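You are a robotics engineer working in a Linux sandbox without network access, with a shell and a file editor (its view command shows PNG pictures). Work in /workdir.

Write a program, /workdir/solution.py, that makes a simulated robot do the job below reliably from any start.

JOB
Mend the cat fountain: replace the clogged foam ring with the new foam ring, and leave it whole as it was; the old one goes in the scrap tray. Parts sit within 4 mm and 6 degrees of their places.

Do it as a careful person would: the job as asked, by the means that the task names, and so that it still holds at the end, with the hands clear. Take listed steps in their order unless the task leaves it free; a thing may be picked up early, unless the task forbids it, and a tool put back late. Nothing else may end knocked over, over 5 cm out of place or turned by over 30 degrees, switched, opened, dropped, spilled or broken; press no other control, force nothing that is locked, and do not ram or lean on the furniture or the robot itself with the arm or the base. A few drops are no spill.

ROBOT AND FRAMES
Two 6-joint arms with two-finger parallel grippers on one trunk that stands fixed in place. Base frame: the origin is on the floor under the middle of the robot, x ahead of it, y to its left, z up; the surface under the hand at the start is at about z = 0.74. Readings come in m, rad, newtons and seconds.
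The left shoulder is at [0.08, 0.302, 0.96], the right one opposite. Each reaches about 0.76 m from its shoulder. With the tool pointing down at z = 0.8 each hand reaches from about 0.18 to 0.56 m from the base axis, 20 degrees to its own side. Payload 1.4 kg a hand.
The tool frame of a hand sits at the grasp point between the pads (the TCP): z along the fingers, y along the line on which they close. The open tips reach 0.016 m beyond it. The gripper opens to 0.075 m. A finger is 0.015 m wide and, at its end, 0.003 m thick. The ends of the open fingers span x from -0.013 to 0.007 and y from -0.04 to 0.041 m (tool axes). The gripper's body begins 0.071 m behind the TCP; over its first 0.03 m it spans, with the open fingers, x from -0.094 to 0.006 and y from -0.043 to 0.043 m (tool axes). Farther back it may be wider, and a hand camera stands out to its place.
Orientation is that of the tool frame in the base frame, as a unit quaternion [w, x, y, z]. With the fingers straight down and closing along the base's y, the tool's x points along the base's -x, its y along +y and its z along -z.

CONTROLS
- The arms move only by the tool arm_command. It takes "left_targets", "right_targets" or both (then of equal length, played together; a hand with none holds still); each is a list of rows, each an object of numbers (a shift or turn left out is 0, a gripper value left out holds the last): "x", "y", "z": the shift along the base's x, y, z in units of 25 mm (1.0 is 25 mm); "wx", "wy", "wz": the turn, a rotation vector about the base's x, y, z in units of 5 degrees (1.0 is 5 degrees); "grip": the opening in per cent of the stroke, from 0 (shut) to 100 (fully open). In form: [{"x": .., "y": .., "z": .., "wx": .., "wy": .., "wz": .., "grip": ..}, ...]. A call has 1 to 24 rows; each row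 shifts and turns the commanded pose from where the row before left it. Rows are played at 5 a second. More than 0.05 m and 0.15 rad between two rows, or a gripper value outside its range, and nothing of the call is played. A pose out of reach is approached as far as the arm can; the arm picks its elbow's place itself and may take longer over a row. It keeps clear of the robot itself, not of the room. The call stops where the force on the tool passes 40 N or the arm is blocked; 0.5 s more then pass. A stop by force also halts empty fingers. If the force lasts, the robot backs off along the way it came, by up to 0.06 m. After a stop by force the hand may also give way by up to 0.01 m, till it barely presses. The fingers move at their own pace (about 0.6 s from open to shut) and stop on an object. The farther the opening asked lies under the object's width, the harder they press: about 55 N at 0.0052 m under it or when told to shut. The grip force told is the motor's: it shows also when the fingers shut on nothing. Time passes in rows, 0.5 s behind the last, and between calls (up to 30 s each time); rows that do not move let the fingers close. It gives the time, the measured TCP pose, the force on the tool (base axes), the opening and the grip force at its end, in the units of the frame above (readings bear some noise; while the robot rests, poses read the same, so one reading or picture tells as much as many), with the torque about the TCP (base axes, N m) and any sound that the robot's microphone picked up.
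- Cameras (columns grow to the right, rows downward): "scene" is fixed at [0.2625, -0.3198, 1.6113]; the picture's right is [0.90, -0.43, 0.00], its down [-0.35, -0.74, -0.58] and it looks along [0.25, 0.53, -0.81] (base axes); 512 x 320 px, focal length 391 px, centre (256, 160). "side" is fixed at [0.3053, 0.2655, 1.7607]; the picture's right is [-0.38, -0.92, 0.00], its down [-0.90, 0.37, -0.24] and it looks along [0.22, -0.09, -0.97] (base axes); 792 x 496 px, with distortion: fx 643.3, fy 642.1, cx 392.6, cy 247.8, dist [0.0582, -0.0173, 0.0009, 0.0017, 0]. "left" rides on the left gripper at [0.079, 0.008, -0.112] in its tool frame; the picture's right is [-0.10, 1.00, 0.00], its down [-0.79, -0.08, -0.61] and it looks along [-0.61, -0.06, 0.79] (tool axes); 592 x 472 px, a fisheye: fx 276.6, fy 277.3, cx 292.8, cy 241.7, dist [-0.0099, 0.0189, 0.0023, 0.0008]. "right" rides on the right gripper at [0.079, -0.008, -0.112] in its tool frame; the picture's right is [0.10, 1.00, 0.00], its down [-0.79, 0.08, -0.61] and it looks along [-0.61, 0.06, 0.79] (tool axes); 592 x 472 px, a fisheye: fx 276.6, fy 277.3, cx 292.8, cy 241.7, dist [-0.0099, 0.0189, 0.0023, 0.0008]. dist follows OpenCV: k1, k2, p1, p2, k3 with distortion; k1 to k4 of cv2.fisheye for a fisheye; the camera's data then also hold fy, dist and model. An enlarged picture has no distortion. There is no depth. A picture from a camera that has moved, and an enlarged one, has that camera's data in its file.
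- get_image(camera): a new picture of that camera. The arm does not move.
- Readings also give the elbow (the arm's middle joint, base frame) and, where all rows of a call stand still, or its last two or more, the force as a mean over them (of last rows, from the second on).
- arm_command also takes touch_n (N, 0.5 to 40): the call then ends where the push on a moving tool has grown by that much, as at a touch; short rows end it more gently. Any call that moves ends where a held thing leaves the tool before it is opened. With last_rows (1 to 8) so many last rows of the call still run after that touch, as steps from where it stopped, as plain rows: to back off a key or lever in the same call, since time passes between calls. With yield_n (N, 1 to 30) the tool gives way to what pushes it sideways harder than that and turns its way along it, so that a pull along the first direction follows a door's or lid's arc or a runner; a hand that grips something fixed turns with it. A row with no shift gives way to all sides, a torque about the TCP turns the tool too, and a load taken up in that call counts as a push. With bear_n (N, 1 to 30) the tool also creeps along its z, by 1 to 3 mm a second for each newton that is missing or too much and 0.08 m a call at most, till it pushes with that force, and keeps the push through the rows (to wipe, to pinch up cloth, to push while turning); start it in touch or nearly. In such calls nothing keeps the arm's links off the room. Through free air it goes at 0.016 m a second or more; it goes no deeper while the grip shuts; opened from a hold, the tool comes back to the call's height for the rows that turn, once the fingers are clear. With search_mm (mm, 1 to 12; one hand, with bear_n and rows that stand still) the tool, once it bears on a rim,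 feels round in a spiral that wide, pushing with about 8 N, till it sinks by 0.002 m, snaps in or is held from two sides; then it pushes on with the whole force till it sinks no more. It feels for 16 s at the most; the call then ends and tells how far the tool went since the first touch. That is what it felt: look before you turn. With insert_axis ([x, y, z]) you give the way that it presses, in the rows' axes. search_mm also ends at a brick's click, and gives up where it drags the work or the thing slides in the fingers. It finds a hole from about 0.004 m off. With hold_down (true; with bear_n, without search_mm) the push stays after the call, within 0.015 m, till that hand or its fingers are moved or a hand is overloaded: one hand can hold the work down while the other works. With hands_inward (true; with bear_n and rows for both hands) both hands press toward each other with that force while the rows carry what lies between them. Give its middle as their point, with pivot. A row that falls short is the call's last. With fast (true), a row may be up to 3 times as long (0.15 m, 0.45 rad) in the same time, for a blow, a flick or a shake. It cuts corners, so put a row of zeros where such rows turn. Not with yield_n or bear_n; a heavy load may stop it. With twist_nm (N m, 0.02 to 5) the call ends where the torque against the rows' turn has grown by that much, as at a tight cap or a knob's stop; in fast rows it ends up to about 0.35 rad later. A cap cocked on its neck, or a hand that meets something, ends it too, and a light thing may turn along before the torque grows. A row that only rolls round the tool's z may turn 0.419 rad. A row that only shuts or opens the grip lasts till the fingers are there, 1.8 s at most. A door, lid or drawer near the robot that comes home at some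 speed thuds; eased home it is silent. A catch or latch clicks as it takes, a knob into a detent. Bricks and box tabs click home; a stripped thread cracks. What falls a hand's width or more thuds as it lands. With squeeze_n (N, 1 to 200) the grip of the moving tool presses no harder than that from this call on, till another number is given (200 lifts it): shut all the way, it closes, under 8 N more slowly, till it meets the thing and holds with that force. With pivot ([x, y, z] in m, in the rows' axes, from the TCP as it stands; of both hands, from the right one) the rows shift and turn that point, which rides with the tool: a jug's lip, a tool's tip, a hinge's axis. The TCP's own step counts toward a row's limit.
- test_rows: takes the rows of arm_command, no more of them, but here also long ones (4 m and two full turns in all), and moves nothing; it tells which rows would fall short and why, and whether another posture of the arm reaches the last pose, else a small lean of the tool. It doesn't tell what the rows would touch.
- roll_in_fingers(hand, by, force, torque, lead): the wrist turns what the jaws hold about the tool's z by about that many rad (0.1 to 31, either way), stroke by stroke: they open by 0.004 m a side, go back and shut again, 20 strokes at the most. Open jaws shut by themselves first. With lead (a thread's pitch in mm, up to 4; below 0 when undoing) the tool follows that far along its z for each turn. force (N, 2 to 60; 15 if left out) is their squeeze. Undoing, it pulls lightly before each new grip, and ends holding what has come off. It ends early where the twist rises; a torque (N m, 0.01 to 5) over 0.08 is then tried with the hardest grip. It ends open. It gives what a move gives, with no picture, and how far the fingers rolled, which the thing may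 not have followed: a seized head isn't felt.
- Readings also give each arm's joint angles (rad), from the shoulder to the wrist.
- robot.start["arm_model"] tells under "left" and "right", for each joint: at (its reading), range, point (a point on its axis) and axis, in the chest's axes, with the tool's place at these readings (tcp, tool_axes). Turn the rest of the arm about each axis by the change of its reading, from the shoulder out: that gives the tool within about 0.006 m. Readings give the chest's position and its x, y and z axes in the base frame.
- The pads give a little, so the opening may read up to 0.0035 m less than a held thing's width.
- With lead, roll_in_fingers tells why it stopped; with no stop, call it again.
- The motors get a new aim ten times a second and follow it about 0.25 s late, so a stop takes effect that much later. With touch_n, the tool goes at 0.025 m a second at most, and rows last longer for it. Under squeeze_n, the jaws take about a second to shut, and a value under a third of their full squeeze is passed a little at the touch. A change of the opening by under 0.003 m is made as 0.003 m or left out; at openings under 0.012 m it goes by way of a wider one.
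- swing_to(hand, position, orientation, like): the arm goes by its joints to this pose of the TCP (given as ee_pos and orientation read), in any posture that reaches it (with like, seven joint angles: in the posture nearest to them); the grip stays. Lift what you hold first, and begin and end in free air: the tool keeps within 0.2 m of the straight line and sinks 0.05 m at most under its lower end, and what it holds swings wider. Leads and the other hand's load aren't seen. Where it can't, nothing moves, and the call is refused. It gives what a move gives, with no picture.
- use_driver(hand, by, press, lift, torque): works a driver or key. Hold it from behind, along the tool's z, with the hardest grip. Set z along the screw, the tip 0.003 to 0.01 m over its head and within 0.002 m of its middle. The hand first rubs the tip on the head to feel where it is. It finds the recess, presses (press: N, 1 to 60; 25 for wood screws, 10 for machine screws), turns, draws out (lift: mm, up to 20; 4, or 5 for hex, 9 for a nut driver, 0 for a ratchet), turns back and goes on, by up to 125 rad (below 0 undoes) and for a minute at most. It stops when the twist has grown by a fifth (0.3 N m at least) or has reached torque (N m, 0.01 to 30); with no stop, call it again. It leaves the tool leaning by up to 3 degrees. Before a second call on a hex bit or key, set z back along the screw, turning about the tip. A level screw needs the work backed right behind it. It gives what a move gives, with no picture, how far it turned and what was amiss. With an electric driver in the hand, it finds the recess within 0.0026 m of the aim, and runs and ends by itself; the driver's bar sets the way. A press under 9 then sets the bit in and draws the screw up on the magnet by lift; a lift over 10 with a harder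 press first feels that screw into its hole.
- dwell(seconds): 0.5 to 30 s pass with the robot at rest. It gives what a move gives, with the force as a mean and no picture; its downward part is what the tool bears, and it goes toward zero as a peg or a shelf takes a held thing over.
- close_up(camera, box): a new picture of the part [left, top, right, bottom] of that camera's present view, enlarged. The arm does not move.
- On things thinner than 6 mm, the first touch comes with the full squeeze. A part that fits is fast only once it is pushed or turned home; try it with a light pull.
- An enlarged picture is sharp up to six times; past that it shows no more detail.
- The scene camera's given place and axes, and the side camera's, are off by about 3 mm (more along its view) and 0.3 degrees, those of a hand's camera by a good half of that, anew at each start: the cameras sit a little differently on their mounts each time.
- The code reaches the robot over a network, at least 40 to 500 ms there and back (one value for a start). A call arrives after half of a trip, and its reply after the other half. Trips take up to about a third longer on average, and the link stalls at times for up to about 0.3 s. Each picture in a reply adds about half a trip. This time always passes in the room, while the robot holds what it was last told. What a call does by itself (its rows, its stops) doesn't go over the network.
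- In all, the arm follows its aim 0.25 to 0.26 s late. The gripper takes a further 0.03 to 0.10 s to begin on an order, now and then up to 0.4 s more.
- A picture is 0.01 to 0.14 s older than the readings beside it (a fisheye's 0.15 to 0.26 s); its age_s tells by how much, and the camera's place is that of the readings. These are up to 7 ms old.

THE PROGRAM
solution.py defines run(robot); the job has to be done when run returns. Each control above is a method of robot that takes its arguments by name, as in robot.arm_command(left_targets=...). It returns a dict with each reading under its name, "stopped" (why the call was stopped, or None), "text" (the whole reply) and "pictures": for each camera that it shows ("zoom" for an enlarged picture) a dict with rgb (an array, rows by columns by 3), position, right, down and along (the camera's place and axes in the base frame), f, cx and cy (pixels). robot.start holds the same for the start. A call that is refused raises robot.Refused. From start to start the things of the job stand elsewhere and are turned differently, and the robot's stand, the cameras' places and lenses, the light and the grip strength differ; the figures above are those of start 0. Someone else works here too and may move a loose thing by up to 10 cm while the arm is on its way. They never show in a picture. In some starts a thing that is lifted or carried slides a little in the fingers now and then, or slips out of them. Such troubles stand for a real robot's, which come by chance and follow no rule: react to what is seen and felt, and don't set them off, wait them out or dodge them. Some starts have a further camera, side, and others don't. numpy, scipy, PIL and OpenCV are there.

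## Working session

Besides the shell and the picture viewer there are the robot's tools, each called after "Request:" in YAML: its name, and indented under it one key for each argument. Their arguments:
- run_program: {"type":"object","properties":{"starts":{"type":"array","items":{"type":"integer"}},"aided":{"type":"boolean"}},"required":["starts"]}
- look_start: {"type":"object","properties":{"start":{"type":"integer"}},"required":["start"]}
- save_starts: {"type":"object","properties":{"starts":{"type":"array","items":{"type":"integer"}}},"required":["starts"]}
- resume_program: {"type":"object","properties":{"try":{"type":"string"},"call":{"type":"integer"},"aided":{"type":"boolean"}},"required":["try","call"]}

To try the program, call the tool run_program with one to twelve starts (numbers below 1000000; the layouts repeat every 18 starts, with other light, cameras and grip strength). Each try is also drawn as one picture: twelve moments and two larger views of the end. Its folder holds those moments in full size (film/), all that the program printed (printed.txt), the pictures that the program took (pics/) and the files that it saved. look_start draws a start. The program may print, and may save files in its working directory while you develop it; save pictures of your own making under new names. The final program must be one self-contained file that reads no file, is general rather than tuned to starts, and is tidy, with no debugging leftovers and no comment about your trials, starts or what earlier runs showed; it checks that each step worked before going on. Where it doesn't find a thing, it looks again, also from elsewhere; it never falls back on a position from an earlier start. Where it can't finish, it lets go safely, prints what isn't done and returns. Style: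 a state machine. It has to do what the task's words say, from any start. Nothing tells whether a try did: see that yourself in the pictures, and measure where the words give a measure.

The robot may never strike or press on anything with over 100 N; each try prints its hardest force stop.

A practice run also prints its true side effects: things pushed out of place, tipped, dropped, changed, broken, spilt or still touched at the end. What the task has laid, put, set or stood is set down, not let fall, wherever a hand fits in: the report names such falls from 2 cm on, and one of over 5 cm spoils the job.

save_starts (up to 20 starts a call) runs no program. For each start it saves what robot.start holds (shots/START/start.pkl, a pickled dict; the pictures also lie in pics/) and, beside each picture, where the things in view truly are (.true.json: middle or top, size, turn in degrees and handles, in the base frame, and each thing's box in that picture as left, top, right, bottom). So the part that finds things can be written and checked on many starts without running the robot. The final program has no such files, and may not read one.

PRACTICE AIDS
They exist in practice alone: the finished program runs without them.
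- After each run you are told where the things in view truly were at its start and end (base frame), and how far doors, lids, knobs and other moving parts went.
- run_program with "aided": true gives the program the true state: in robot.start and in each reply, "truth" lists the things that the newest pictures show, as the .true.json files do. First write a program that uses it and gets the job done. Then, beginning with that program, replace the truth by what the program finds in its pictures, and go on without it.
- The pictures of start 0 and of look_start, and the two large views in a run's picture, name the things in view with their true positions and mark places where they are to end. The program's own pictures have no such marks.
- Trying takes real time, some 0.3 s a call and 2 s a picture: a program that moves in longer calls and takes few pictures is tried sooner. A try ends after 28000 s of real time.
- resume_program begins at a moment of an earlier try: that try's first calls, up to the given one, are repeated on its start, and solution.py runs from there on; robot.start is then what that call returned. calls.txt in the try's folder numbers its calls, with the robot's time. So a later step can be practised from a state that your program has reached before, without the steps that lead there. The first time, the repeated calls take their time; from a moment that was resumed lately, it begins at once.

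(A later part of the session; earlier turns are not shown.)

```bash
cd /workdir && cat src/f_scene.py src/e_bench.py
```

```text
# ---------------------------------------------------------------- what is where

BENCH_HEIGHT = 0.74
SURE_FIT, CLEAR_FIT, FAINT_FIT = 0.52, 0.42, 0.3


@dataclass
class Hold:
    arm: Arm
    part: Part
    grip: np.ndarray  # the part's pose in the tool frame

    @property
    def pose(self):
        return self.arm.pose @ self.grip

    def tool_for(self, pose):
        return pose @ inverse(self.grip)


def slack_for(reach):
    return reach * np.array([1, 1, 0.4, 2])


def hull(shape, pose):
    return carry(pose, np.vstack([circle(shape.radius, z, 12) for z in (0, shape.height)]))


class Scene:
    """What is known about the things of the job, and the ways to see them."""

    def __init__(self, arms):
        things = (FOUNTAIN, TRAY, OLD_RING, *MENDED)
        self.calibration = Calibration(arms, things, BENCH_HEIGHT)
        self.stack = list(AS_FOUND)  # the parts in the bowl, bottom first
        self.standing = []  # the things that stand on the bench
        self.lying = {}  # the poses of the parts that have toppled or lie on something
        self.missing = [FOUNTAIN, TRAY, NEW_RING]
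        self.scrapped = False
        self.yaw = dict.fromkeys(things, 0.0)
        self.hold = self.map = None

    @property
    def bench(self):
        return self.calibration.bench

    def place(self, thing):
        if thing in self.stack:
            return self.calibration.place(FOUNTAIN) + thing.seat * UP
        return self.calibration.place(thing)

    def pose(self, thing):
        return self.lying[thing] if thing in self.lying else upright(self.place(thing), self.yaw[thing])

    def shape(self, thing):
        if thing is FOUNTAIN:
            return stack((BOWL, 0), *((part.shape, part.seat) for part in self.stack))
        return thing.shape

    def cylinders(self, but=()):
        """The things on the bench, as (centre, radius, height)."""
        found = []
        for thing in self.standing:
            shape = self.shape(thing)
            steps = ([(TOP.shape.radius, TOP.seat + 0.01), (DAISY.shape.radius, shape.height + 0.003)] if thing is FOUNTAIN
                     else [(outer, top) for _, outer, _, top in shape.solids] or [(shape.radius, shape.height)])
            found += [(self.place(thing), radius, height) for radius, height in steps if thing not in but]
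        return found + [(carry(pose, part.shape.middle), part.shape.radius, part.shape.heights(pose)[1] - self.bench)
                        for part, pose in self.lying.items() if part not in but]

    def near(self, place, radius):
        """The standing things that come within radius of a place."""
        return [thing for thing in self.standing if norm((self.place(thing) - place)[:2]) < thing.shape.radius + radius]

    def due(self, part, order=MENDED):
        """Whether a part is the next one for the fountain."""
        return (*self.stack, part) == order[:len(self.stack) + 1]

    def wanted(self, part):
        """Whether a part may go to its end now."""
        return part is OLD_RING or self.due(part)

    def remove(self, thing):
        for things in (self.stack, self.standing, self.missing):
            if thing in things:
                things.remove(thing)
        self.lying.pop(thing, None)

    def put(self, thing, things):
        self.remove(thing)
        things.append(thing)

    def view_of(self, shot, thing):
        """A shot's view, with the other things as screens."""
        view = shot.view
        if self.hold and self.hold.part is not thing:
            view.screens.append(shape_screen(self.hold.part.shape, self.hold.pose, -0.002))
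        if thing in self.stack:
            others = stack((BOWL, 0), *((part.shape, part.seat) for part in self.stack if part is not thing))
            view.screens.append(shape_screen(others, self.pose(FOUNTAIN), 3e-4))
        elif thing is not FOUNTAIN and FOUNTAIN in self.standing:
            view.screens.append(shape_screen(self.shape(FOUNTAIN), self.pose(FOUNTAIN)))
        return view

    def measure(self, shot, thing, reach, least):
        """Fit a thing on the bench in a shot and learn from it. Gives its place as seen from there, or None."""
        fit = locate(self.view_of(shot, thing), self.shape(thing), self.pose(thing), reach, slack_for(reach))
        if fit.score < least:
            return None
        for spread in (None, 0.03):
            if spread:
                self.calibration.set_place(thing, fit.pose[:3, 3], spread)
            accepted, pose = self.calibration.update(shot, thing, fit)
            if accepted:
                self.note_yaw(thing, pose)
                return pose[:3, 3]
        return None

    def note_yaw(self, thing, pose):
        if thing.shape.rim:
            self.yaw[thing] += wrap(yaw_of(pose) - self.yaw[thing], thing.symmetry)

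    def observe(self, arm, thing):
        """Look at a thing on the bench, ever more widely. Gives its place as seen from the hand."""
        for reach, least in ((0.012, CLEAR_FIT), (0.04, CLEAR_FIT), (0.04, FAINT_FIT)):
            if least == CLEAR_FIT:
                shot = arm.close_up(hull(self.shape(thing), self.pose(thing)), reach)
            place = self.measure(shot, thing, reach, least)
            if place is not None:
                return place
        raise Missing(thing)

    def sight(self, arm, part):
        """Look at a part wherever it is. Gives its pose as seen from the hand."""
        if part in self.stack:
            return upright(self.observe(arm, FOUNTAIN) + part.seat * UP, self.yaw[part])
        if part in self.standing:
            return upright(self.observe(arm, part), self.yaw[part])
        last = self.lying[part]
        shot = arm.close_up(hull(part.shape, last), 0.015)
        fit = locate(self.view_of(shot, part), part.shape, last, 0.015, np.array([0.01, 0.01, 0.006, 0.15]))
        if fit.score < FAINT_FIT:
            raise Missing(part)
        spin = yaw_of(inverse(last) @ fit.pose)
        self.lying[part] = fit.pose @ frame(turn((wrap(spin, part.symmetry) - spin) * UP))
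        return self.lying[part]

    def seated(self, arm, part):
        """Whether a part of the stack is seen to sit in its place."""
        shot = arm.close_up(hull(self.shape(FOUNTAIN), self.pose(FOUNTAIN)), 0.012)
        fountain = self.measure(shot, FOUNTAIN, 0.012, FAINT_FIT)
        if fountain is None:
            return False
        seat = upright(fountain + part.seat * UP, self.yaw[part])
        fit = locate(self.view_of(shot, part), part.shape, seat, 0.006, np.array([0.005, 0.005, 0.004, 0.05]))
        if fit.score < FAINT_FIT:
            return False
        self.note_yaw(part, fit.pose)
        return norm((fit.pose - seat)[:3, 3]) < 0.004 and tilt_of(fit.pose) < 0.08

    def in_tray(self, arm, expected):
        """Whether the clogged ring is seen on the tray's floor."""
        shot = arm.close_up(hull(TRAY.shape, self.pose(TRAY)), 0.012)
        self.measure(shot, TRAY, 0.012, FAINT_FIT)
        fit = locate(shot.view, RING_SHAPE, upright(expected[:3, 3]), 0.025, np.array([0.02, 0.02, 0.004, 0.05]))
        return fit.score > FAINT_FIT and self.within_tray(fit.pose)

    def look_in_hand(self):
        """Measure how the held part sits in the fingers."""
        hold = self.hold
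        if abs(hold.arm.opening - hold.part.width) > 0.008:
            raise Missing(hold.part)
        for reach, least in ((0.01, CLEAR_FIT), (0.02, FAINT_FIT)):
            shot = hold.arm.close_up(hull(hold.part.shape, hold.pose), reach + 0.002)
            closing = hold.grip[1, :3]
            dent = max(1 - (shot.opening + 0.001) / (2 * hold.part.shape.radius), 0) * hold.part.soft
            oval = frame(np.eye(3) - dent * np.outer(closing, closing))
            fit = locate(shot.view, hold.part.shape, hold.pose @ oval, reach, reach * np.array([0.5, 0.5, 0.5, 10]))
            grip = inverse(hold.arm.pose) @ fit.pose @ np.linalg.inv(oval)
            if fit.score > least and norm(carry(grip, hold.part.hold * UP) - hold.part.pads) < 0.015:
                hold.grip = grip
                return
        raise Missing(hold.part)

    def find(self, thing, shots, fixed):
        """Search wide pictures for a thing that stands on the bench."""
        shape = self.shape(thing)
        views = [shot.view for shot in shots] + fixed
        height = TOP.seat if thing is FOUNTAIN else shape.height / 2
        for place, fits in sightings(views, shape, thing.colour, self.bench, height):
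            if self.near(place, 0) or self.map and cell_value(self.map.gap, place) == 0:
                continue
            surest = max(fits, key=lambda number: (number >= len(shots), fits[number].score))
            self.calibration.set_place(thing, fits[surest].pose[:3, 3], 0.01 if surest >= len(shots) else 0.04)
            self.note_yaw(thing, fits[surest].pose)
            for shot in shots:
                self.measure(shot, thing, 0.04, FAINT_FIT)
            self.put(thing, self.standing)
            return True
        return False

    def likely_places(self, part, views):
        """Where to look for a lost part, as (place, reach, depth): at new patches of its colour and on things."""
        shape, last, match = part.shape, self.place(part), 0
        for view in map(copy, views):
            view.screens = view.screens + [shape_screen(self.shape(thing), self.pose(thing), -0.006)
                                           for thing in self.standing]
            match += patch_map(view, part.colour, shape.radius, self.bench, shape.height / 2) / len(views)
        match *= (self.map.room > 0.015) / (1 + (lengths(CELLS - last[:2]) / 0.3) ** 2)
        for centre, radius, _ in self.cylinders():
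            match[disc(centre, radius)] = 0
        places = [(place, 0.03, 0.015)
                  for place in peaks_of(np.float32(match), shape.radius, self.bench, max(0.04, 0.4 * match.max()))]
        for bed in sorted(self.near(last, 0.12), key=lambda thing: norm(self.place(thing) - last)):
            found = self.place(bed) + bed.shape.middle, bed.shape.radius, bed.shape.height / 2
            places.insert(0 if bed in self.near(last, 0) else len(places), found)
        return places

    def view_for(self, arm, part, place, reach):
        """A close view of a place where a lost part may lie; a ring's plain outline needs its colour to go by."""
        shot = arm.close_up(place + circle(reach + part.shape.radius, part.shape.height / 2, 12), 0.005)
        if FOUNTAIN in self.near(place, reach):
            self.measure(shot, FOUNTAIN, 0.012, CLEAR_FIT)
        view = self.view_of(shot, part)
        wood = wood_tone(arm.shoot().view, self.bench) if part.shape is RING_SHAPE else None
        return view if wood is None else coloured_only(view, part.colour, wood)

    def hunt(self, view, part, place, reach, depth):
        """Credible fits of a part that may lie any way round near a place."""
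        spacing = np.radians(15)
        propped = np.arange(spacing, max(*part.rests, 1.1), spacing) if self.near(place, part.shape.radius) else ()
        guesses = [part.shape.resting(rotation, place) for rotation in tilts((*part.rests, *propped), spacing)]
        return [fit for fit in hunt(view, part.shape, guesses, reach, depth)
                if fit.score > 0.22 and fit.points > 45 and self.borne(part, fit.pose)]

    def borne(self, part, pose):
        """Whether a part can lie in this pose: on the bare bench, or on or against a thing of the job."""
        middle, gap = carry(pose, part.shape.middle), part.shape.heights(pose)[0] - self.bench
        beds = self.near(middle, part.shape.radius)
        steady = beds or min(abs(tilt_of(pose) - tilt) for tilt in part.rests) < 0.22
        return (steady and -0.012 < gap < max((self.shape(bed).height for bed in beds), default=0) + 0.012
                and cell_value(self.map.room, middle) > 0)

    def found_at(self, part, pose):
        """Note where a lost part has turned up."""
        if part.shape is RING_SHAPE and pose[:3, 2] @ [0.3, 0, 1] < 0:
            pose = pose @ RING_OVER
        place, level = pose[:3, 3], tilt_of(pose) < 0.12
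        under = self.near(carry(pose, part.shape.middle), 0)
        self.calibration.set_place(part, place, 0.01)
        self.yaw[part] += wrap(yaw_of(pose) - self.yaw[part], part.symmetry) * bool(part.shape.rim)
        self.remove(part)
        if (level and norm(place - self.place(FOUNTAIN) - part.seat * UP) < 0.006
                and (self.due(part) or self.due(part, AS_FOUND))):
            self.stack.append(part)
        elif part is OLD_RING and self.within_tray(pose):
            self.scrapped = True
        elif level and not under and abs(place[2] - self.bench) < 0.012:
            self.standing.append(part)
        else:
            self.lying[part] = pose

    def within_tray(self, pose):
        """Whether a ring in this pose lies on the tray's floor."""
        middle = carry(inverse(self.pose(TRAY)) @ pose, RING_SHAPE.middle)
        return (np.all(abs(middle[:2]) < TRAY_SIZE / 2 - RING_SHAPE.radius + 0.003)
                and RING_SHAPE.heights(pose)[0] < self.bench + TRAY_FLOOR + 0.008)
# ---------------------------------------------------------------- the bench from above

CELL = 0.005
CORNER = np.array([0.1, -0.6])
CELLS = np.stack(np.meshgrid(np.arange(160), np.arange(300), indexing='ij'), -1) * CELL + CORNER
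UNKNOWN_HEIGHT = 0.1  # taken for things that are no part of the job


def cell_points(height):
    return np.c_[CELLS.reshape(-1, 2), np.full(CELLS[..., 0].size, height)]


def cell_value(grid, points):
    cells = np.round((np.asarray(points)[..., :2] - CORNER) / CELL).astype(int).clip(0, np.array(grid.shape) - 1)
    return grid[cells[..., 0], cells[..., 1]]


def disc(centre, radius):
    return lengths(CELLS - centre[:2]) <= radius


def distance_to(mask):
    return cv2.distanceTransform(np.uint8(~mask), cv2.DIST_L2, 5) * CELL


def tones(view, points=None):
    """Redness, blueness and lightness as logarithms, at these points or in the whole picture."""
    rgb = np.log(cv2.GaussianBlur(view.rgb.astype(np.float32), (0, 0), 1.0) + 4)
    if points is not None:
        rgb = sample(rgb, view.project(points).reshape(-1, 1, 2) if len(points) < 30000
                     else view.project(points).reshape(CELLS.shape)).reshape(-1, 3)
    return np.stack([rgb[..., 0] - rgb[..., 1], rgb[..., 2] - rgb[..., 1], rgb[..., 1]], -1)


def wood_tone(view, bench):
    """The tone of the bench: the commonest warm one in front of the robot."""
    points = cell_points(bench)[::7]
    points = points[(abs(points[:, 0] - 0.48) < 0.2) & (abs(points[:, 1] - 0.15) < 0.45)]
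    points = points[view.sees(points)]
    if len(points) < 30:
        return None
    found = tones(view, points)
    warmth = found[:, 0] - found[:, 1]
    tone = np.median(found[warmth >= np.median(warmth)], axis=0)
    for _ in range(4):
        miss = lengths((found - tone) / [0.08, 0.13, 0.6])
        tone = found[miss <= max(1, np.quantile(miss, 0.1))].mean(0)
    return tone


def shows(tone, colour):
    """Which tones, counted from that of the bench, belong to a colour."""
    red, blue, light = np.moveaxis(tone, -1, 0)
    is_wood = (np.hypot(red / 0.1, blue / 0.17) < 1) & (light > -0.7) & (light < 0.5)
    return {'wood': is_wood,
            'grey': ~is_wood & (red < 0) & (red > -0.45) & (blue > 0.1),
            'dark': (light < -0.45) & (abs(red) < 0.25) & (blue < 0.25),
            'yellow': (blue < -0.35) & (red < 0.25),
            'red': red > 0.45}[colour]


def colour_map(view, colour, bench, height=0.0):
    """Which cells are seen to show a colour at that height over the bench."""
    points, wood = cell_points(bench + height), wood_tone(view, bench)
    if wood is None:
        return np.zeros(CELLS.shape[:2], bool)
    steep = unit(view.eye - points)[:, 2] > 0.3
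    return (shows(tones(view, points) - wood, colour) & view.sees(points) & steep).reshape(CELLS.shape[:2])


def coloured_only(view, colour, wood):
    """A view with only those edges that touch a patch of this colour."""
    patches = cv2.morphologyEx(np.float32(shows(tones(view) - wood, colour)), cv2.MORPH_OPEN, np.ones((7, 7)))
    return view.only(cv2.GaussianBlur(cv2.dilate(patches, np.ones((13, 13))), (0, 0), 1.5))


def patch_map(view, colour, radius, bench, height):
    """For each cell, how well a patch of that colour and size, set in other colours, matches there."""
    coloured = np.float32(colour_map(view, colour, bench, height))
    span = int((radius + 0.025) / CELL)
    apart = np.hypot(*np.mgrid[-span:span + 1, -span:span + 1]) * CELL
    inner, outer = apart <= radius, (apart > radius + CELL) & (apart <= radius + 0.025)
    return cv2.filter2D(coloured, -1, inner / inner.sum() - outer / outer.sum())


def peaks_of(match, radius, bench, least):
    """The places of the four best matches."""
    span = int((radius + 0.03) / CELL)
    peaks = np.argwhere((match == cv2.dilate(match, np.ones((span, span)))) & (match > least))
    return [np.r_[CELLS[i, j], bench] for i, j in sorted(peaks, key=lambda p: -match[p[0], p[1]])[:4]]


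def tray_poses(view, bench):
    """Poses of the red patches that are about as large as the scrap tray."""
    red = np.uint8(colour_map(view, 'red', bench, 0.003) & colour_map(view, 'red', bench, 0.023))
    red = cv2.morphologyEx(red, cv2.MORPH_CLOSE, np.ones((3, 3)))
    for contour in cv2.findContours(red, cv2.RETR_EXTERNAL, cv2.CHAIN_APPROX_NONE)[0]:
        middle, size, angle = cv2.minAreaRect(np.ascontiguousarray(contour[:, 0, ::-1]))
        if abs((np.sort(size) + 0.5) * CELL - TRAY_SIZE).max() < 0.03:
            for quarter in (0, np.pi / 2):
                yield upright(np.r_[np.array(middle) * CELL + CORNER, bench], np.radians(angle) + quarter)


def sightings(views, shape, colour, bench, height):
    """Places where a shape may stand, as (place, {view's number: fit}); those that most views agree on first."""
    groups = []
    for number, view in enumerate(views):
        if shape is TRAY.shape:
            guesses = tray_poses(view, bench)
        else:
            guesses = map(upright, peaks_of(patch_map(view, colour, shape.radius, bench, height), shape.radius, bench, 0.15))
        for guess in guesses:
            fit, place = locate(view, shape, guess, 0.025, np.array([0.02, 0.02, 0.012, 0.07])), guess[:3, 3]
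            if fit.score > 0.3:
                group = next((fits for first, fits in groups if norm(first - place) < 0.06), None)
                if group is None:
                    groups.append((place, {number: fit}))
                elif number not in group or group[number].score < fit.score:
                    group[number] = fit
    return sorted(groups, key=lambda group: -sum(fit.score - 0.25 for fit in group[1].values()))


class BenchMap:
    """Where the bench is bare, and where things stand that are no part of the job."""

    def __init__(self, views, bench, known):
        votes = sum(np.uint8(colour_map(view, 'wood', bench)) for view in views)
        bare = cv2.morphologyEx(np.uint8(votes >= 2), cv2.MORPH_CLOSE, np.ones((3, 3)))
        broad = cv2.morphologyEx(bare, cv2.MORPH_OPEN, np.ones((9, 9)))
        _, labels, stats, _ = cv2.connectedComponentsWithStats(broad)
        if len(stats) < 2:
            raise Trouble('no bare bench is in view')
        largest = np.uint8(labels == 1 + stats[1:, cv2.CC_STAT_AREA].argmax())
        top = cv2.fillConvexPoly(np.zeros_like(bare), cv2.convexHull(cv2.findNonZero(largest)), 1) > 0
        bare = (bare > 0) & top
        for centre, radius, _ in known:
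            bare |= top & disc(centre, radius + 0.02)
        self.room = distance_to(~bare)
        self.gap = distance_to(cv2.morphologyEx(np.uint8(top & ~bare), cv2.MORPH_OPEN, np.ones((4, 4))) > 0)
```

```bash
cd /workdir && cat src/d_arm.py
```

```text
# ---------------------------------------------------------------- the arms

JOINTS = [0, 1, 3, 4, 5, 6]
STIFFNESS = np.array([80.0, 80, 80, 10, 10, 10])  # N m per rad
STICTION = 0.013  # how far a command runs ahead before the tool changes from rising to sinking
LEAST_ELBOW = 0.5  # a straighter arm moves in jerks


class Trouble(Exception):
    """A step did not go as it should."""


class Stuck(Trouble):
    """The hand does not come up."""


class Missing(Trouble):
    """A thing is not where it was."""

    def __init__(self, thing):
        super().__init__(f'the {thing.name} is not found')
        self.thing = thing


class Link:
    """The robot, its latest readings and the sounds it has heard."""

    def __init__(self, robot):
        self.robot = robot
        self.readings = dict(robot.start)
        self.sounds = ''

    def call(self, name, **arguments):
        try:
            reply = getattr(self.robot, name)(**arguments)
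        except self.robot.Refused as refusal:
            raise Trouble(f'{name} was refused: {refusal}') from refusal
        self.readings.update(reply)
        self.sounds += ''.join(line for line in reply['text'].splitlines() if line.startswith('heard'))
        return reply


class Arm:
    """One arm. Poses are true ones: the readings, corrected by the calibrated joint errors."""

    def __init__(self, link, side):
        self.link, self.side = link, side
        start = link.robot.start
        model = start['arm_model'][side]
        chest = frame(np.array(start['chest axes'], float).T, start['chest position'])
        self.axes = unit(np.array(model['axis'])[JOINTS]) @ chest[:3, :3].T
        self.points = carry(chest, np.array(model['point'])[JOINTS])
        self.rest = np.array(model['at'])[JOINTS]
        self.limits = np.array(model['range'])[JOINTS].T
        self.tool_at_rest = chest @ frame(Rotation.from_matrix(np.array(model['tool_axes']).T).as_matrix(), model['tcp'])
        self.shoulder = self.points[0]
        self.span = lengths(np.diff(self.points[1:5], axis=0)).sum()
        self.wrist = carry(inverse(self.tool_at_rest), self.points[4])
        self.errors = np.zeros(9)  # six joint offsets, and the sag of the three joints that bear weight
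        self.lens = {k: v for k, v in start['pictures'][side].items() if k != 'rgb'}
        first = View(start['pictures'][side])
        self.mount = inverse(self.read_pose) @ first.pose
        score, offset = finger_offset(first, self.read_pose)
        self.mount_error = offset if score > 0.5 else np.zeros(3)

    def reading(self, name):
        return self.link.readings[f'{self.side}_{name}']

    @property
    def joints(self):
        return np.array(self.reading('joint angles'))[JOINTS]

    @property
    def opening(self):
        return self.reading('opening')

    @property
    def push(self):
        """How hard the tool pushes down, friction included."""
        return self.reading('ft_force')[2]

    @property
    def read_pose(self):
        w, x, y, z = self.reading('orientation')
        return frame(Rotation.from_quat([x, y, z, w]).as_matrix(), self.reading('ee_pos'))

    @property
    def pose(self):
        return self.correction(self.joints) @ self.read_pose

    def chain(self, joints):
        """The tool's pose and each joint's axis and place."""
        pose, axes, points = np.eye(4), [], []
        for axis, point, angle in zip(self.axes, self.points, joints - self.rest):
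            axes.append(pose[:3, :3] @ axis)
            points.append(carry(pose, point))
            pose = pose @ about(point, turn(axis * angle))
        return pose @ self.tool_at_rest, np.array(axes), np.array(points)

    def correction(self, joints, errors=None):
        """The motion from the tool's read pose to its true one."""
        errors = self.errors if errors is None else errors
        tool, axes, points = self.chain(joints)
        hand = carry(tool, [-0.044, 0, -0.13])
        masses = np.array([(points[1] + points[2]) / 2, (points[2] + points[3]) / 2, hand])
        angles = errors[:6].copy()
        for k in range(3):
            load = np.cross(masses[k:] - points[k + 1], -UP).sum(0) @ axes[k + 1]
            angles[k + 1] += errors[6 + k] * load
        return self.chain(joints + angles)[0] @ inverse(tool)

    def solve(self, pose, seed=None):
        """Joint angles for a read pose, and whether they reach it."""
        joints = self.joints if seed is None else seed
        for _ in range(40):
            tool, axes, points = self.chain(joints)
            miss = np.r_[pose[:3, 3] - tool[:3, 3], 0.3 * rotvec(pose[:3, :3] @ tool[:3, :3].T)]
            if norm(miss) < 1e-4:
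                return joints, True
            slope = np.c_[np.cross(axes, tool[:3, 3] - points), 0.3 * axes].T
            step = np.linalg.solve(slope.T @ slope + 1e-5 * np.eye(6), slope.T @ miss)
            joints = np.clip(joints + step / max(1, 2.5 * abs(step).max()), *self.limits)
        return joints, False

    def to_read(self, pose):
        """What the readings show when the tool truly is at this pose, or as near it as a bent elbow allows."""
        for short in np.arange(0, 0.1, 0.003):
            joints, near = self.joints, shifted(pose, -short * ahead(self.heading_to(pose[:3, 3])))
            for _ in range(2):
                joints, _ = self.solve(inverse(self.correction(joints)) @ near, joints)
            if joints[2] > LEAST_ELBOW:
                break
        return inverse(self.correction(joints)) @ near

    def heading_to(self, point):
        return bearing(point[:2] - self.shoulder[:2])

    def reaches(self, pose, spare):
        """Whether the arm gets to a pose, and spare (m) beyond it, well within its joints' ranges."""
        heading = self.heading_to(pose[:3, 3])
        if norm(carry(pose, self.wrist) - self.points[1]) > self.span + 0.05:
            return False
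        joints = np.array([-heading, 0.5, 1.5, 0.7, np.pi / 2, 0])
        for trial in (pose, shifted(pose, spare * ahead(heading))):
            joints, reached = self.solve(inverse(self.correction(joints)) @ trial, joints)
            if not (reached and joints[2] > LEAST_ELBOW and abs(joints - self.limits).min() > 0.1):
                return False
        return True

    def play(self, rows):
        """Play rows of (shift, rotation vector). A row that falls short ends a call, so the rest follows in the next."""
        rows = [dict(zip(('x', 'y', 'z', 'wx', 'wy', 'wz'), map(float, np.r_[shift / 0.025, np.degrees(spin) / 5])))
                for shift, spin in rows]
        while rows:
            opening = self.opening
            reply = self.link.call('arm_command', **{f'{self.side}_targets': rows[:24]})
            if reply['stopped']:
                raise Trouble(reply['stopped'])
            if opening - self.opening > 0.006:
                raise Trouble('the fingers have lost their hold')
            short = re.search(r'as far as the arm can: row (\d+)', reply['text'])
            rows = rows[int(short[1]) if short else 24:]

    def move(self, *waypoints, step=0.03):
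        """Go through the waypoints in straight lines."""
        poses = [self.read_pose, *map(self.to_read, waypoints)]
        self.play([row for a, b in zip(poses, poses[1:]) for row in rows_between(a, b, step)])

    def settle(self, pose, tolerance, tries=8):
        """Go to a pose and work off what the soft joints leave; height and tilt count for less."""
        for _ in range(tries):
            shift, spin = difference(self.pose, pose)
            if max(norm(shift[:2]), abs(shift[2]) / 2, norm(spin) * 0.07) < tolerance:
                return True
            self.move(pose)
        return False

    def lower(self, pose, step, firmness=1.0, play=0.0):
        """Sink along the plumb line through a pose, down to it or lightly onto what is in the way.

        The tool counts as held up once it pushes, or once its command has run well ahead of it.
        It may stray from the line by play (m). Gives the height that is left.
        """
        left, lead, slack = self.pose[2, 3] - pose[2, 3], np.zeros((2, 3)), STICTION
        while left > 0.0007:
            aim = shifted(pose, (left - np.clip(left - 0.012, 0.003, step)) * UP)
            shift, spin = difference(self.pose, aim)
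            if max(norm(shift[:2]), norm(spin) * 0.07) < play:
                aim = shifted(self.pose, shift[2] * UP)
            self.move(aim)
            left, behind = self.pose[2, 3] - pose[2, 3], np.array(difference(self.pose, aim))
            lead, slack = (lead + behind, slack) if behind[0, 2] < 0.4 * shift[2] else (0 * lead, 0)
            if -lead[0, 2] > 0.01 * firmness + slack or lead.any() and self.push > 4.5 * firmness:
                self.play([-lead / 2] * 2)
                break
        return left

    def lift(self, height, step=0.01):
        """Rise along the plumb line, unless something holds the tool down."""
        start, risen, lead = self.pose, 0, np.zeros((2, 3))
        while risen < height - 0.003:
            if lead[0, 2] > STICTION + 0.03 or -self.push > 12:
                self.play([-lead / 3] * 3)
                raise Stuck('something holds the hand down')
            aim = shifted(start, min(risen + step, height + 0.002) * UP)
            self.move(aim)
            risen, lead = self.pose[2, 3] - start[2, 3], lead + difference(self.pose, aim)

    def bent(self, joints, force):
        """The pose to command so that the fingertips press with this force."""
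        tool, axes, points = self.chain(joints)
        return self.chain(joints + np.cross(axes, carry(tool, FINGERTIP) - points) @ force / STIFFNESS)[0]

    def grip(self, opening, **options):
        row = {'grip': float(np.clip(100 * opening / FULL_OPENING, 0, 100))}
        self.link.call('arm_command', **{f'{self.side}_targets': [row]}, **options)

    def shoot(self, tool='get_image', key=None, **arguments):
        picture = self.link.call(tool, camera=self.side, **arguments)['pictures'][key or self.side]
        return Shot(self, View(picture), self.joints, self.read_pose, self.opening)

    def close_up(self, points, margin):
        """An enlarged picture of these points and margin (m) around them."""
        camera = self.pose @ self.mount
        pixels = project(self.lens, camera, points)
        pad = margin * self.lens['f'] / norm(points.mean(0) - camera[:3, 3])
        middle, half = (pixels.min(0) + pixels.max(0)) / 2, np.clip(np.ptp(pixels, axis=0).max() / 2 + pad, 55, 170)
        size = 2 * np.array([self.lens['cx'], self.lens['cy']]) - 16
        low = np.clip(middle - half, 0, size - 2 * half)
        return self.shoot('close_up', 'zoom', box=[int(v) for v in (*low, *(low + 2 * half))])


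def rows_between(first, last, step):
    shift, spin = difference(first, last)
    count = int(np.ceil(max(norm(shift) / step, norm(spin) / 0.1, 1)))
    return [(shift / count, spin / count)] * count


@dataclass
class Shot:
    """A hand camera's picture, with the readings it was taken at."""
    arm: Arm
    as_read: View
    joints: np.ndarray
    read_pose: np.ndarray
    opening: float

    @property
    def view(self):
        """The picture, placed by the arm's present calibration."""
        correction = self.arm.correction(self.joints)
        tool, view = correction @ self.read_pose, copy(self.as_read)
        view.pose = shifted(correction @ view.pose, tool[:3, :3] @ self.arm.mount_error)
        view.screens = [gripper_screen(tool, self.opening)]
        return view


class Calibration:
    """A Kalman filter over both arms' joint errors, the bench's height and the places of the things."""

    def __init__(self, arms, names, bench):
        self.arms = arms
        self.slots = {name: slice(19 + 2 * i, 21 + 2 * i) for i, name in enumerate(names)}
        arm_spread = np.r_[np.radians([0.7, 1.0, 1.0, 3.0, 2.0, 4.0]), 0.015, 0.02, 0.05]
        self.state = np.r_[np.zeros(18), bench, np.zeros(2 * len(names))]
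        self.covariance = np.diag(np.r_[arm_spread, arm_spread, 0.003, np.ones(2 * len(names))] ** 2)

    @property
    def bench(self):
        return float(self.state[18])

    def place(self, name):
        return np.r_[self.state[self.slots[name]], self.bench]

    def set_place(self, name, place, spread):
        slot = self.slots[name]
        self.state[slot] = place[:2]
        self.covariance[slot, :] = self.covariance[:, slot] = 0
        self.covariance[slot, slot] = spread ** 2 * np.eye(2)

    def update(self, shot, name, fit):
        """Learn from a fit of a thing that stands on the bench; gives whether it was credible, and its pose."""
        arm, joints = shot.arm, shot.joints
        own = slice(9 * self.arms.index(arm), 9 * self.arms.index(arm) + 9)
        self.covariance[self.slots[name], self.slots[name]] += 0.0005 ** 2 * np.eye(2)
        as_read = inverse(arm.correction(joints)) @ fit.pose

        def mismatch(state):
            pose = arm.correction(joints, state[own]) @ as_read
            return np.r_[pose[:3, 3] - np.r_[state[self.slots[name]], state[18]], -pose[1, 2], pose[0, 2]]

        noise = 4 * np.linalg.inv(fit.information + np.diag([1e3] * 3 + [30] * 2))
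        noise += np.diag([0.001, 0.001, 0.001, 0.005, 0.005]) ** 2
        used = np.r_[own, 18, self.slots[name]]
        state = self.state
        for _ in range(2):
            miss = mismatch(state)
            slope = np.zeros((5, len(state)))
            for i in used:
                slope[:, i] = (mismatch(state + 1e-6 * (np.arange(len(state)) == i)) - miss) / 1e-6
            spread = slope @ self.covariance @ slope.T + noise
            gain = self.covariance @ slope.T @ np.linalg.inv(spread)
            surprise = miss + slope @ (self.state - state)
            state = self.state - gain @ surprise
        credible = surprise @ np.linalg.solve(spread, surprise) < 6 ** 2
        if credible:
            self.state, self.covariance = state, self.covariance - gain @ spread @ gain.T
            for i, each in enumerate(self.arms):
                each.errors = state[9 * i:9 * i + 9]
        return credible, arm.correction(joints) @ as_read
```

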